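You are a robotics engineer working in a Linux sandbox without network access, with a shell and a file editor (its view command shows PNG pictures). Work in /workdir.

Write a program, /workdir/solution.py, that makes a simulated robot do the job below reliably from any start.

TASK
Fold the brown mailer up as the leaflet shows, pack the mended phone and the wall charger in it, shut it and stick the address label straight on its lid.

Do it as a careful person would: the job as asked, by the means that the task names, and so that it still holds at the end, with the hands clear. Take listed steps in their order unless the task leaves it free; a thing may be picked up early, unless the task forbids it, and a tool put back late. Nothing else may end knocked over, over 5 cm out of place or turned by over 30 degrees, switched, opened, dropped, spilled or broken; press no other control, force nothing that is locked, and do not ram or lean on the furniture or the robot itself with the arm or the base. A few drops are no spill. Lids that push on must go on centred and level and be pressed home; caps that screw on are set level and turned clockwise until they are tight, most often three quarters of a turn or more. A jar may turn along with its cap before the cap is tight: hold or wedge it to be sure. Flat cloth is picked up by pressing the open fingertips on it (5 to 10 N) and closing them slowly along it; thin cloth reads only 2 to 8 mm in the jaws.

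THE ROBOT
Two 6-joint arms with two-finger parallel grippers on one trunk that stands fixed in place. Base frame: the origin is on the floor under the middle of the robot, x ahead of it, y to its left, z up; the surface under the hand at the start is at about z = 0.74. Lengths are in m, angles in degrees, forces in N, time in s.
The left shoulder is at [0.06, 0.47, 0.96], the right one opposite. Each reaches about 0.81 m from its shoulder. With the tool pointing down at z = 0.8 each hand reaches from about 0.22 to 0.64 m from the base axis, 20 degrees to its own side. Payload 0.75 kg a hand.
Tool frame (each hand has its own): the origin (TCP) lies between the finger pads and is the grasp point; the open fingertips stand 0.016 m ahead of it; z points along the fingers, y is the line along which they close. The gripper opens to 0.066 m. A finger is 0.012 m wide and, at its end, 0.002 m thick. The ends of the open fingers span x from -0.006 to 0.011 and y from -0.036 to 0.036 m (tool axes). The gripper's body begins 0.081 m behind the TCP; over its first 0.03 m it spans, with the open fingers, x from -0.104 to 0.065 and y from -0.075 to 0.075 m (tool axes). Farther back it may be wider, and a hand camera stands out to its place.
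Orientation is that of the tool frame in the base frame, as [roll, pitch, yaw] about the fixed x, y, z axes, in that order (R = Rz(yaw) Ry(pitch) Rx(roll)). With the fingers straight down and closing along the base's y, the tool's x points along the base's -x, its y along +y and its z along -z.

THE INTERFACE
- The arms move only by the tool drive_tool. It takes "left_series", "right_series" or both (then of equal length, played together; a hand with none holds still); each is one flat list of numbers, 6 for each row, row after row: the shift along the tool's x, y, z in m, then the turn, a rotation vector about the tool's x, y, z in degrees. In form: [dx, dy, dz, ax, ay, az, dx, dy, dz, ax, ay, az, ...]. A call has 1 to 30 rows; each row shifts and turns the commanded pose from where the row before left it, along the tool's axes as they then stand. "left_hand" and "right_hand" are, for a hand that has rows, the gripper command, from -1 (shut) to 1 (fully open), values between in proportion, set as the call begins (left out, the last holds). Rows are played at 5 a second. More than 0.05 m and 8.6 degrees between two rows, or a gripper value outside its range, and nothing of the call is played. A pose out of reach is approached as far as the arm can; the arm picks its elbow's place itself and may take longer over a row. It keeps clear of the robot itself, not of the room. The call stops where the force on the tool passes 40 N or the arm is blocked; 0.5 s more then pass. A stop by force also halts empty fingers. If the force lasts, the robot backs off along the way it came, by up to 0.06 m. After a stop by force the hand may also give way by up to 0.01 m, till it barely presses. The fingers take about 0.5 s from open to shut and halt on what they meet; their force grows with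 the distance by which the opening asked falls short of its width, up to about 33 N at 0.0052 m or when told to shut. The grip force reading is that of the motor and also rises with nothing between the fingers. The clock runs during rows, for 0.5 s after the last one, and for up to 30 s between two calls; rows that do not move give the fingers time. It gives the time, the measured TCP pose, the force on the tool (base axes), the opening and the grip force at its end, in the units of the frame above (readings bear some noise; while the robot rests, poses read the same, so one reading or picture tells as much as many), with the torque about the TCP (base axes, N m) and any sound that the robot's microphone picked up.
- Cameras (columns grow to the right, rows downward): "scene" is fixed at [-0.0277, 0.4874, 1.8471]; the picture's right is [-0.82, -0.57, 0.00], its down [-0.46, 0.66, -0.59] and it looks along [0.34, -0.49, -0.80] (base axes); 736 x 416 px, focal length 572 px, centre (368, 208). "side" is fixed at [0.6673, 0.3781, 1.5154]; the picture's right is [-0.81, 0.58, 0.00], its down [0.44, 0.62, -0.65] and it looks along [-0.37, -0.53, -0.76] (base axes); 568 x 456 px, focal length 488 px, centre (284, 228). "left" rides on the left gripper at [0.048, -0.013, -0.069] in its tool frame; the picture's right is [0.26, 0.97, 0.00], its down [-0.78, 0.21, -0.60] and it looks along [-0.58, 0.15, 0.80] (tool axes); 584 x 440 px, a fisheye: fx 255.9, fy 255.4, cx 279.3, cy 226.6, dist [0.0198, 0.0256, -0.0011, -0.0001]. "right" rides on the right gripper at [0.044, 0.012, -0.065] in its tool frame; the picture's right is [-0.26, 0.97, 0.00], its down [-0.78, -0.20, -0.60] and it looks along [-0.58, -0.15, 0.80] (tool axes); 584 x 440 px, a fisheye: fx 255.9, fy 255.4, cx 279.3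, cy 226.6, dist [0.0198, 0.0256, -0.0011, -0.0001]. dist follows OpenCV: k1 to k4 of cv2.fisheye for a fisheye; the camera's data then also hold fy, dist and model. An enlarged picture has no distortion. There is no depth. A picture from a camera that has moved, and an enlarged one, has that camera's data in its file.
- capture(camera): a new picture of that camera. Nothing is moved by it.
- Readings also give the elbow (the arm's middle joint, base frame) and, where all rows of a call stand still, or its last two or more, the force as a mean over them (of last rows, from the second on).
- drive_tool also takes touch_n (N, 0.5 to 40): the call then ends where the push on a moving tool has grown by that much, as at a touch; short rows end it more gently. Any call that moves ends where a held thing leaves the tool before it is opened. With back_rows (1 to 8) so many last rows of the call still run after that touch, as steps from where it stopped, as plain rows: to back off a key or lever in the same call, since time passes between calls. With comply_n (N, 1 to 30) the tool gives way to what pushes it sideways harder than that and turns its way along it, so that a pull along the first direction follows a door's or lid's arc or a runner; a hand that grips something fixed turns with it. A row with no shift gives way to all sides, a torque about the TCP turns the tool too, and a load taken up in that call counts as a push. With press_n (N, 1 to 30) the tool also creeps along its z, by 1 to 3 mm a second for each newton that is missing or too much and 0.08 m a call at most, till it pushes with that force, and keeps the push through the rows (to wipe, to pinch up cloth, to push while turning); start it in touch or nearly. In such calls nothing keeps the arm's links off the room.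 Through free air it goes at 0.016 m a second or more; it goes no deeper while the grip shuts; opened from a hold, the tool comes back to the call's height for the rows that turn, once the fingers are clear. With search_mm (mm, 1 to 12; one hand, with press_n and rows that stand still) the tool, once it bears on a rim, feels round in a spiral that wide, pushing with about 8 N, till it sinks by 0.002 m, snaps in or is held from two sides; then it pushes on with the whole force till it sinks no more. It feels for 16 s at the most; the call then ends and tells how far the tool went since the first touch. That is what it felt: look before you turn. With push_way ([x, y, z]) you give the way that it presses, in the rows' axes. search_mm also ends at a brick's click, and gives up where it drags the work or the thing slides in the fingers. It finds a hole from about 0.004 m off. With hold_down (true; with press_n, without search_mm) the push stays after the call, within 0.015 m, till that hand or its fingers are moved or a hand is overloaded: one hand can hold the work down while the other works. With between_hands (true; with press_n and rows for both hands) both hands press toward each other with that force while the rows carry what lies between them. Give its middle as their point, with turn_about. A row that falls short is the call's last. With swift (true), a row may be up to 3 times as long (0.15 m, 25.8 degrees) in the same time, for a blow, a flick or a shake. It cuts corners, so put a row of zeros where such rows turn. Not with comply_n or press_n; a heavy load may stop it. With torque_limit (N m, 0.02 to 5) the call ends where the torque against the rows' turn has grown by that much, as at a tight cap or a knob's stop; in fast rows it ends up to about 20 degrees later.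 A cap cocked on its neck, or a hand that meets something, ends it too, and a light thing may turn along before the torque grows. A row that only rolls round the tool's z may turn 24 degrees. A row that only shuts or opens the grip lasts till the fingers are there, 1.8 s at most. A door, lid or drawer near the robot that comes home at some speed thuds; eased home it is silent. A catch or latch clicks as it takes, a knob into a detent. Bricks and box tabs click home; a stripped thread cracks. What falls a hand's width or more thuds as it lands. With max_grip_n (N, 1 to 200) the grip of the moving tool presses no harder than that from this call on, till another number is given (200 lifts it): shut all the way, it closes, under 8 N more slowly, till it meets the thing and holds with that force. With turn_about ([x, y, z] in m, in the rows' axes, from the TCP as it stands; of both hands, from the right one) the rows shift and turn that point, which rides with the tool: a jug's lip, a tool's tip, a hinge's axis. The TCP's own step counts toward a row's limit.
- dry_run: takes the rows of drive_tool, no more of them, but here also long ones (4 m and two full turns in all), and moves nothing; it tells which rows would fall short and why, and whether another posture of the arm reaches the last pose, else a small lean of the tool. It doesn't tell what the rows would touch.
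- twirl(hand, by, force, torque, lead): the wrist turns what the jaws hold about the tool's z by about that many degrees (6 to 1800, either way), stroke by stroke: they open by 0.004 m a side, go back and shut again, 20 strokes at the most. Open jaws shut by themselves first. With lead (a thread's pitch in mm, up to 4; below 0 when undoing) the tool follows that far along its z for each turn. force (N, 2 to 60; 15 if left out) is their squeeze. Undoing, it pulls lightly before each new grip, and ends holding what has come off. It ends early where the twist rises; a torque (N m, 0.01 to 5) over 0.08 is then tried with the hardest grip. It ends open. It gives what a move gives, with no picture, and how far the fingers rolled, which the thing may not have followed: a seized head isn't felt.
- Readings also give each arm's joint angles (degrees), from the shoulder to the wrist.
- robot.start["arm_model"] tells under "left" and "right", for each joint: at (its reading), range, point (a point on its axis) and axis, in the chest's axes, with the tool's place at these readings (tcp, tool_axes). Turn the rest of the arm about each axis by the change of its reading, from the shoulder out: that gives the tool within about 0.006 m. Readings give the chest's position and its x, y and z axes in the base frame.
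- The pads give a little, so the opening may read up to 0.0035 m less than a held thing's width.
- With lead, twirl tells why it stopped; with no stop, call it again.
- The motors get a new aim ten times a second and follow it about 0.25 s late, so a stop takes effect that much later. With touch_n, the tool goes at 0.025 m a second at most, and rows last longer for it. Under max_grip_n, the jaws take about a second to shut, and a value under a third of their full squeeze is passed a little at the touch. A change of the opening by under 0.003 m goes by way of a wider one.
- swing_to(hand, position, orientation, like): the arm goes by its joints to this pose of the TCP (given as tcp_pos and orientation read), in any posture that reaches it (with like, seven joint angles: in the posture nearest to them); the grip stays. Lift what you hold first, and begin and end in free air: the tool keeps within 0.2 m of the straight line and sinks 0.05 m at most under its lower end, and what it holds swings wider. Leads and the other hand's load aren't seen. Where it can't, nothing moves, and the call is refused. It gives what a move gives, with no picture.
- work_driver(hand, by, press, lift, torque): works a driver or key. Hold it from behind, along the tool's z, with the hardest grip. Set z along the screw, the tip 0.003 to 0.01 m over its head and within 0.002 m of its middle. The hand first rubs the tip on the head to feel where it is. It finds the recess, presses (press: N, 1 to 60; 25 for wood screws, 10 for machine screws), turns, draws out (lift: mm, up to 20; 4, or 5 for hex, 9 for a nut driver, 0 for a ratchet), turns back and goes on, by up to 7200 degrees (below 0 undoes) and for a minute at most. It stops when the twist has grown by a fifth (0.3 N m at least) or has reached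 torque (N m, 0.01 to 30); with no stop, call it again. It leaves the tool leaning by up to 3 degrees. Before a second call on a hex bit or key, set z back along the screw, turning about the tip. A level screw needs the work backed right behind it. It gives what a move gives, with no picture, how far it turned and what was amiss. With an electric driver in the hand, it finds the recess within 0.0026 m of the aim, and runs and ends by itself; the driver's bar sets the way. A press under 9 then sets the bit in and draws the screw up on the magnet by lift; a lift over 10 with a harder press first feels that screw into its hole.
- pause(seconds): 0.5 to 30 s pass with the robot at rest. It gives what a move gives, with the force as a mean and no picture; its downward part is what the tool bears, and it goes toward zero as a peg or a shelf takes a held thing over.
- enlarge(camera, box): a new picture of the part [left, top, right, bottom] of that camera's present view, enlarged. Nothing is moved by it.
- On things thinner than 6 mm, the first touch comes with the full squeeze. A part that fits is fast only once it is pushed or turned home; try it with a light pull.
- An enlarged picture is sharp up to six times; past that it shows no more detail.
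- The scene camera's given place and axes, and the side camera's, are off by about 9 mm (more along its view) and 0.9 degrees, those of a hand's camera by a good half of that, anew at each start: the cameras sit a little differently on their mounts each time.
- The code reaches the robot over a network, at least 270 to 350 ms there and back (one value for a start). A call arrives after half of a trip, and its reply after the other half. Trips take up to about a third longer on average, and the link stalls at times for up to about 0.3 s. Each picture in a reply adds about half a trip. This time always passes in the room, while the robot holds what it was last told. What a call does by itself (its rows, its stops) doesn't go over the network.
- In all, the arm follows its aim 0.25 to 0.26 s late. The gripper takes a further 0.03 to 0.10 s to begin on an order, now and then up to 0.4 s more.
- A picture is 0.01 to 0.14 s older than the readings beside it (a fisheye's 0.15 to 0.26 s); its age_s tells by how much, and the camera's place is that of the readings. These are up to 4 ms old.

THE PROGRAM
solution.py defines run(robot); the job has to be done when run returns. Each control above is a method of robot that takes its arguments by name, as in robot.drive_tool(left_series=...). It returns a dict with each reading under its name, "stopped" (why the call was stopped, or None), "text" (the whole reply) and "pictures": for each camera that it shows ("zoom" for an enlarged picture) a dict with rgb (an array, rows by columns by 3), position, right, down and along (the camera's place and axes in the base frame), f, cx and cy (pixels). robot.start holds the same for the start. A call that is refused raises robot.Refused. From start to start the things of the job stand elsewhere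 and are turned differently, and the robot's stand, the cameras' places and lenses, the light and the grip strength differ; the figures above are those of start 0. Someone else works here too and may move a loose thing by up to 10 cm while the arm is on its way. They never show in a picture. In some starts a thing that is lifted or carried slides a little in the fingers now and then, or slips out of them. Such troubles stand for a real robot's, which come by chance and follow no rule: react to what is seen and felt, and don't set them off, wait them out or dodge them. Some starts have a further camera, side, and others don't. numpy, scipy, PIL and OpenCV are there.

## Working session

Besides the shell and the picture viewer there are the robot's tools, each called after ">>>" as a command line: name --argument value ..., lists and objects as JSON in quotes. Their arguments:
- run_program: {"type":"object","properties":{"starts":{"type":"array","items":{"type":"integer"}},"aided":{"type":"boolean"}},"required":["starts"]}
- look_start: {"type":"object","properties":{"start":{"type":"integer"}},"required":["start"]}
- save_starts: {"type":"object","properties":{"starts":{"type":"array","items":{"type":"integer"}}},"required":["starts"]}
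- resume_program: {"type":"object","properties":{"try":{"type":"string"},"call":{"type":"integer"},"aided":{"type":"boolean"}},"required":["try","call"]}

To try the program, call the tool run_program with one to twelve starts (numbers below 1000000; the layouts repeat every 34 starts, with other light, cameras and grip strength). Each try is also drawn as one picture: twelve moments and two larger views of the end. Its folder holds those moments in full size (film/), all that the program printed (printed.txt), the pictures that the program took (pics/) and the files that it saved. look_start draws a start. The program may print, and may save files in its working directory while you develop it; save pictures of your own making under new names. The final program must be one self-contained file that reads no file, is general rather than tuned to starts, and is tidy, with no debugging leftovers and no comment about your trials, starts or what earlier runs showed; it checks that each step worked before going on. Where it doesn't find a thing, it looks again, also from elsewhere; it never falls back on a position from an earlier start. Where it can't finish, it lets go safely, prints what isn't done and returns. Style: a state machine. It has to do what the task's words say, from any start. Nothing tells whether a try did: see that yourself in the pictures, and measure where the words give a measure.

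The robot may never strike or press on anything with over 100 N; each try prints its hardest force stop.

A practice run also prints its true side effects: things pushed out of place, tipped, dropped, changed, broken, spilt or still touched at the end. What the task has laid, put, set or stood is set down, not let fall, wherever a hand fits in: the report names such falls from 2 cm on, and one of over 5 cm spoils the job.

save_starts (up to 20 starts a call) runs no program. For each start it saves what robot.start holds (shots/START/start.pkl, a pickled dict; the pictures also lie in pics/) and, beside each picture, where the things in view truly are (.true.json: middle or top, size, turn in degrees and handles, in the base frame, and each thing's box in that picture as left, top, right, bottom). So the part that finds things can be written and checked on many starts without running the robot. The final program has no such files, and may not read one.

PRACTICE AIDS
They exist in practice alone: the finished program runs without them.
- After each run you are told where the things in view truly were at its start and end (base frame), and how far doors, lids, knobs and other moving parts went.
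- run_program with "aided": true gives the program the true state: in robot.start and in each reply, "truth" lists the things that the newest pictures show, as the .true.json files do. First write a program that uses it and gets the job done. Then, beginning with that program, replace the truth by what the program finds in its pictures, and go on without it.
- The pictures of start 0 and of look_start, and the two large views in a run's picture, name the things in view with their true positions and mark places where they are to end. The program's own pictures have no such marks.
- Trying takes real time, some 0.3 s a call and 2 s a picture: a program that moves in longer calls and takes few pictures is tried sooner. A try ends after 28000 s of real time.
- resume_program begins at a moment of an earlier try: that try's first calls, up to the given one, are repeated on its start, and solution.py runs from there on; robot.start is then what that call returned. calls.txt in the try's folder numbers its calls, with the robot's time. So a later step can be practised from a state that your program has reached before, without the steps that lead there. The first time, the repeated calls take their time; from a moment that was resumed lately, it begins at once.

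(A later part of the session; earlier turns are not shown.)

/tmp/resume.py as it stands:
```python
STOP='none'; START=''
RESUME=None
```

```bash
cd /workdir; ls; ls src tools exp 2>/dev/null; wc -l src/*.py; cat mk.sh
```

```text
__pycache__
cal12.pkl
exp
mk.sh
old
pics
runs
shots
solution.py
src
src_ctx10
src_ctx11
src_ctx6
src_ctx7
src_ctx8
src_ctx9
start0
tools
view
exp:
e1.py
e10.py
e11.py
e2.py
e3.py
e4.py
e5.py
e6.py
e7.py
e8.py
e9.py
f1.py
f2.py
f3.py
f4.py
slit.py

src:
base.py
bench.py
card.py
dev5.py
eyes.py
job.py
motion.py
plan.py
poses.py
room.py
run5.py
shape.py
sight.py
track.py
truth5.py

tools:
body.py
cal.py
calls.py
easels.pkl
env.py
fake.py
fitcal.py
lay.py
lg.py
looks.py
mont.py
o.sh
ortho.py
plan.py
rooms.py
snap.py
sub.py
sysid.py
sysid2.py
sysid3.py
tr.py
   131 src/base.py
   106 src/bench.py
   132 src/card.py
    68 src/dev5.py
   181 src/eyes.py
   542 src/job.py
   278 src/motion.py
   319 src/plan.py
   178 src/poses.py
    53 src/room.py
    23 src/run5.py
    44 src/shape.py
   109 src/sight.py
   129 src/track.py
    22 src/truth5.py
  2315 total
# sh mk.sh truth|eyes STOP [RUN CALL [START]]
cd /workdir
python3 - "$2" "$3" "$4" "$5" <<'P' > /tmp/resume.py
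import sys,glob,pickle
print('STOP=%r; START=%r'%(sys.argv[1],sys.argv[4]))
if sys.argv[2]:
    n=int(sys.argv[3]); snaps,keep=pickle.load(open(glob.glob('runs/'+sys.argv[2]+'*')[0]+'/snaps.pkl','rb')); print('RESUME=',(n,snaps[n],keep))
else: print('RESUME=None')
P
cd src; cat base.py motion.py shape.py card.py room.py eyes.py $(ls track.py things.py 2>/dev/null) poses.py bench.py sight.py plan.py job.py ${EXP:+../$EXP} /tmp/resume.py dev5.py ${1}5.py run5.py > ../solution.py; cd ..; python3 -m py_compile solution.py
```

```bash
cd /workdir; cat src/base.py src/card.py src/room.py
```

```text
import copy
from collections import Counter, namedtuple

import cv2
import numpy as np
from scipy import ndimage
from scipy.optimize import least_squares
from scipy.spatial import cKDTree
from scipy.spatial.transform import Rotation

SIDES = ('left', 'right')
BOTH = SIDES[::-1]
OTHER = {'left': 'right', 'right': 'left'}
SIGN = {'left': -1, 'right': 1}
TABLE = 0.74
UP = np.array([0., 0., 1.])


class Trouble(Exception):
    """A step did not work out."""


class Slipped(Trouble):
    """What a hand held has left it."""


    """Things have been rearranged, so the step has to begin anew."""


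# ---------------------------------------------------------------- geometry

def unit(v):
    v = np.asarray(v, float)
    return v / np.linalg.norm(v)


def pose(p=(0, 0, 0), R=np.eye(3)):
    T = np.eye(4)
    T[:3, :3], T[:3, 3] = R, p
    return T


def inv(T):
    return pose(-T[:3, :3].T @ T[:3, 3], T[:3, :3].T)


def on_table(x, y, yaw, z=0.):
    return pose([x, y, TABLE + z], rot([0, 0, np.radians(yaw)]))


def where(T):
    """x, y and yaw of a pose on the table."""
    return np.array([T[0, 3], T[1, 3], np.degrees(np.arctan2(T[1, 0], T[0, 0]))])


def apply(T, X):
    return np.asarray(X, float) @ T[:3, :3].T + T[:3, 3]


def skew(a):
    return np.array([[0, -a[2], a[1]], [a[2], 0, -a[0]], [-a[1], a[0], 0]])


def rot(v):
    angle = np.linalg.norm(v)
    if angle < 1e-12:
        return np.eye(3)
    K = skew(np.asarray(v) / angle)
    return np.eye(3) + np.sin(angle) * K + (1 - np.cos(angle)) * K @ K


def rotv(R):
    w = np.array([R[2, 1] - R[1, 2], R[0, 2] - R[2, 0], R[1, 0] - R[0, 1]]) / 2
    sin, cos = np.linalg.norm(w), (np.trace(R) - 1) / 2
    if cos < -0.9:
        return Rotation.from_matrix(R).as_rotvec()
    return w if sin < 1e-9 else w * np.arctan2(sin, cos) / sin


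def nudge(x):
    """The pose for a small shift and turn."""
    return pose(x[:3], rot(x[3:]))


def deviation(A, B):
    D = inv(A) @ B
    return np.r_[D[:3, 3], rotv(D[:3, :3])]


def axes(z, y):
    """The rotation with this z axis whose y axis is nearest to y."""
    z = unit(z)
    y = unit(np.asarray(y, float) - z * np.dot(y, z))
    return np.column_stack([np.cross(y, z), y, z])


def squared_up(M):
    u, _, v = np.linalg.svd(M)
    return u @ v


def between(A, B, f):
    turn = rotv(A[:3, :3].T @ B[:3, :3])
    return pose(A[:3, 3] + f * (B[:3, 3] - A[:3, 3]), A[:3, :3] @ rot(f * turn))


def apart(A, B):
    """Distance in metres and angle in degrees between two poses."""
    return np.linalg.norm(A[:3, 3] - B[:3, 3]), np.degrees(np.linalg.norm(rotv(A[:3, :3].T @ B[:3, :3])))


def raised(T, mm):
    return pose([0, 0, mm / 1000]) @ T


def backed(T, mm):
    return T @ pose([0, 0, -mm / 1000])


def grid(*lines):
    return np.stack(np.meshgrid(*lines, indexing='ij'), -1).reshape(-1, len(lines))


def sind(a):
    return np.sin(np.radians(a))


def cosd(a):
    return np.cos(np.radians(a))


# ---------------------------------------------------------------- the mailer
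# Its frame lies under the middle of its floor: u to the right, v to the back, z up.

CARD = 0.0026
Panel = namedtuple('Panel', 'parent pivot axis outline')


def panel(parent, pivot, axis, outline):
    outline = np.array(outline) / 1000
    if cv2.contourArea(np.float32(outline), True) < 0:
        outline = outline[::-1]
    return Panel(parent, np.array([*np.divide(pivot, 1000), CARD / 2]), np.array([*axis, 0.]), outline)


def cut_blank():
    """The panels as they lie flat (mm), each with the crease that joins it to its parent."""
    whole = lambda half: half + [(-u, v) for u, v in half[::-1]]
    panels = {
        'floor': panel(None, (0, 0), (1, 0), whole([(88.3, -51.5), (88.3, 51.5)])),
        'front': panel('floor', (0, -51.5), (-1, 0), whole(
            [(0.01, -100.3), (5.1, -101.7), (8.8, -105.4), (10.2, -110.4), (85, -110.4), (85, -51.5)])),
        'back': panel('floor', (0, 51.5), (1, 0), whole([(85, 51.5), (85, 110.6)])),
        'lid': panel('back', (0, 110.6), (1, 0), whole([(77, 110.6), (77, 210.2)])),
        'tuck': panel('lid', (0, 210.2), (1, 0), whole(
            [(72.1, 210.2), (72.1, 240.7), (70.5, 249), (65.7, 256.3), (58.5, 261), (50, 262.7)]))}
    ear = [(85, 107.8), (107.7, 106.7), (131.5, 92.7), (131.5, 59.2), (127.3, 55), (85, 54.5)]
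    flaps = (
        ('outer', 'floor', 88.3, [(88.3, -51.5), (93, -52.8), (147.3, -52.8), (147.3, 52.8), (93, 52.8), (88.3, 51.5)]),
        ('top', '{} outer', 147.3, [(147.3, -48.6), (154.1, -48.6), (154.1, 48.6), (147.3, 48.6)]),
        ('inner', '{} top', 154.1, [(154.1, -48.6), (209.6, -45.5), (209.6, -9.1), (212.6, -7), (212.6, 7), (209.6, 9.1),
                                    (209.6, 45.5), (154.1, 48.6)]),
        ('front ear', 'front', 85, [(u, -v) for u, v in ear]),
        ('back ear', 'back', 85, ear),
        ('wing', 'lid', 77, [(77, 203.3), (126.3, 186.2), (126.3, 155), (115, 136.7), (101.5, 122.7), (91.5, 117), (77, 113.7)]))
    for side, sign in SIGN.items():
        for name, parent, crease, outline in flaps:
            panels[f'{side} {name}'] = panel(parent.format(side), (sign * crease, 0), (0, -sign), [(sign * u, v) for u, v in outline])
    return panels


PANELS = cut_blank()
NAMES = list(PANELS)
CREASES = NAMES[1:]
SLOTS = [np.array([(s * 78.8, -10.9), (s * 78.8, 10.9), (s * 83.4, 10.9), (s * 83.4, -10.9)][::s]) / 1000 for s in (-1, 1)]


def carries(crease, name):
    return name is not None and (name == crease or carries(crease, PANELS[name].parent))


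def panel_poses(folds):
    """Where each panel is, in the mailer's frame, when the creases are folded by these angles.

    The floor's angle is that by which it is tipped up about the back crease."""
    heel, R = np.array([0, 0.0515, 0]), rot([-np.radians(folds.get('floor', 0.)), 0, 0])
    poses = {'floor': pose(heel - R @ heel, R)}
    for name in CREASES:
        p = PANELS[name]
        R = rot(p.axis * np.radians(folds.get(name, 0.)))
        poses[name] = poses[p.parent] @ pose(p.pivot - R @ p.pivot, R)
    return poses


def along_outline(outline, step):
    """Points along a polygon, and the outward direction at each."""
    points, outward = [], []
    for a, b in zip(outline, np.roll(outline, -1, 0)):
        n = int(round(np.linalg.norm(b - a) / step))
        points += [a + (b - a) * (k + 0.5) / n for k in range(n)]
        outward += [unit(b - a)[::-1] * [1, -1]] * n
    return np.array(points), np.array(outward)


def rim_samples():
    """Points round all panels: the panel, the place, the outward direction and the crease (0 at a cut edge)."""
    rows = []
    for k, (name, own) in enumerate(PANELS.items()):
        joins = [c for c in CREASES if name in (c, PANELS[c].parent)]
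        for outline in [own.outline] + SLOTS * (name == 'floor'):
            for xy, out in zip(*along_outline(outline, 0.005)):
                on = [c for c in joins if abs((xy - PANELS[c].pivot[:2]) @ PANELS[c].axis[1::-1]) < 1e-4]
                rows.append([k, *xy, 0, *out, 0, NAMES.index(on[0]) if on else 0])
    rows = np.array(rows)
    return rows[:, 0].astype(int), rows[:, 1:4], rows[:, 4:7], rows[:, 7].astype(int)


RIM_PANEL, RIM, RIM_OUT, RIM_CREASE = rim_samples()
BOUNDS = np.array([((p.outline.max(0) + p.outline.min(0)) / 2, np.ptp(p.outline, axis=0) / 2) for p in PANELS.values()])
CARRIES = np.array([[carries(c, name) for c in CREASES] for name in NAMES])


def inside(outline, xy):
    a, b, x, y = outline.T, np.roll(outline, -1, 0).T, xy[:, :1], xy[:, 1:2]
    return (((a[1] > y) != (b[1] > y)) & (x < a[0] + (y - a[1]) * (b[0] - a[0]) / (b[1] - a[1] + 1e-12))).sum(1) % 2 == 1


def panel_fill(name):
    outline = PANELS[name].outline
    xy = grid(*[np.arange(a + 0.006, b, 0.012) for a, b in zip(outline.min(0), outline.max(0))])
    xy = np.vstack([xy[inside(outline, xy)], RIM[RIM_PANEL == NAMES.index(name), :2][::2]])
    return np.column_stack([xy, np.full(len(xy), CARD / 2)])


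FILL = {name: panel_fill(name) for name in NAMES}


def card_points(box, folds):
    return np.vstack([apply(box @ T, FILL[name]) for name, T in panel_poses(folds).items()])


def edges_in_view(folds, eye):
    """The edges that an eye sees: points, outward directions, directions along them, panels, and the points of the outline."""
    frames = np.array(list(panel_poses(folds).values()))
    eyes = np.einsum('kji,kj->ki', frames[:, :3, :3], eye - frames[:, :3, 3])
    faces = CARD * (eyes[:, 2] > CARD / 2)
    R = frames[RIM_PANEL, :3, :3]
    X = np.einsum('nij,nj->ni', R, RIM + faces[RIM_PANEL, None] * UP) + frames[RIM_PANEL, :3, 3]
    far = np.linalg.norm(eye - X, axis=1)
    bent = np.array([True] + [abs(folds.get(c, 0)) > 25 for c in CREASES])
    seen = ((np.abs(eyes[RIM_PANEL, 2]) > 0.12 * far) | (RIM_CREASE == 0)) & bent[RIM_CREASE]
    L = X @ frames[:, :3, :3] - np.einsum('kj,kji->ki', frames[:, :3, 3], frames[:, :3, :3])[:, None]
    t = (faces[:, None] - L[..., 2]) / (eyes[:, 2:] - L[..., 2] + 1e-12)
    hits = L[..., :2] + t[..., None] * (eyes[:, None, :2] - L[..., :2])
    near = (t * far > 0.001) & (t < 1) & (np.abs(hits - BOUNDS[:, None, 0]) < BOUNDS[:, None, 1]).all(2)
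    for k in np.flatnonzero(near.any(1)):
        behind = np.flatnonzero(seen & near[k] & (RIM_PANEL != k))
        seen[behind[inside(PANELS[NAMES[k]].outline, hits[k, behind])]] = False
    out = np.einsum('nij,nj->ni', R[seen], RIM_OUT[seen])
    X, normal, panels = X[seen], R[seen, :, 2], RIM_PANEL[seen]
    thickness = (CARD - 2 * faces[panels]) * (np.sum(out * (eye - X), 1) > 0) * (RIM_CREASE[seen] == 0)
    return X, out, np.cross(out, normal), panels, X + thickness[:, None] * normal

# ---------------------------------------------------------------- the room on the table

SIZES = {'phone': np.array([0.112, 0.049, 0.016]), 'charger': np.array([0.069, 0.035, 0.018]),
         'label': np.array([0.052, 0.074, 0.075]), 'feeder': np.array([0.12, 0.118, 0.075])}
CELL = 0.004
MAP_X, MAP_Y, MAP_Z = np.arange(0.06, 0.9, CELL), np.arange(-0.64, 0.64, CELL), np.arange(CELL / 2, 0.32, CELL)


def signed_distance(solid):
    return np.float32(ndimage.distance_transform_edt(~solid) - ndimage.distance_transform_edt(solid) + solid - 0.5) * CELL


def look_up(field, X):
    cells = np.rint((X - [MAP_X[0], MAP_Y[0], TABLE + MAP_Z[0]]) / CELL).astype(np.int32)
    return field[tuple(cells[..., i].clip(0, n - 1) for i, n in enumerate(field.shape))]


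def block_distance(T, size, X):
    """How far points are from a block that stands on the table at pose T."""
    d = np.abs(apply(inv(T), X) - size * UP / 2) - size / 2
    return np.linalg.norm(d.clip(0), axis=-1) + d.max(-1).clip(max=0)


class Room:
    """The table's outline, the heights of what stands on it for good, and the loose things."""

    def __init__(self, table, heights, things):
        self.table, self.things = signed_distance(~table), things
        self.field = signed_distance(heights[..., None] > MAP_Z)

    def support(self, X):
        """How far points are from the table's edge, on its inner side."""
        return look_up(self.table, X)

    def clearance(self, X, but=()):
        d = look_up(self.field, X)
        for name, T in self.things.items():
            if name not in but:
                near = (np.abs(X[..., 0] - T[0, 3]) < 0.12) & (np.abs(X[..., 1] - T[1, 3]) < 0.12)
                d[near] = np.minimum(d[near], block_distance(T, SIZES[name], X[near]))
        return d


def carried(frames, X):
    """The points X as each of many frames carries them."""
    return np.float32(X) @ np.float32(frames[:, :3, :3]).transpose(0, 2, 1) + np.float32(frames[:, None, :3, 3])


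def frames_at(places):
    frames = np.tile(pose([0, 0, TABLE]), (len(places), 1, 1))
    frames[:, :2, 3], frames[:, :3, :3] = places[:, :2], Rotation.from_euler('z', places[:, 2:], degrees=True).as_matrix()
    return frames
```

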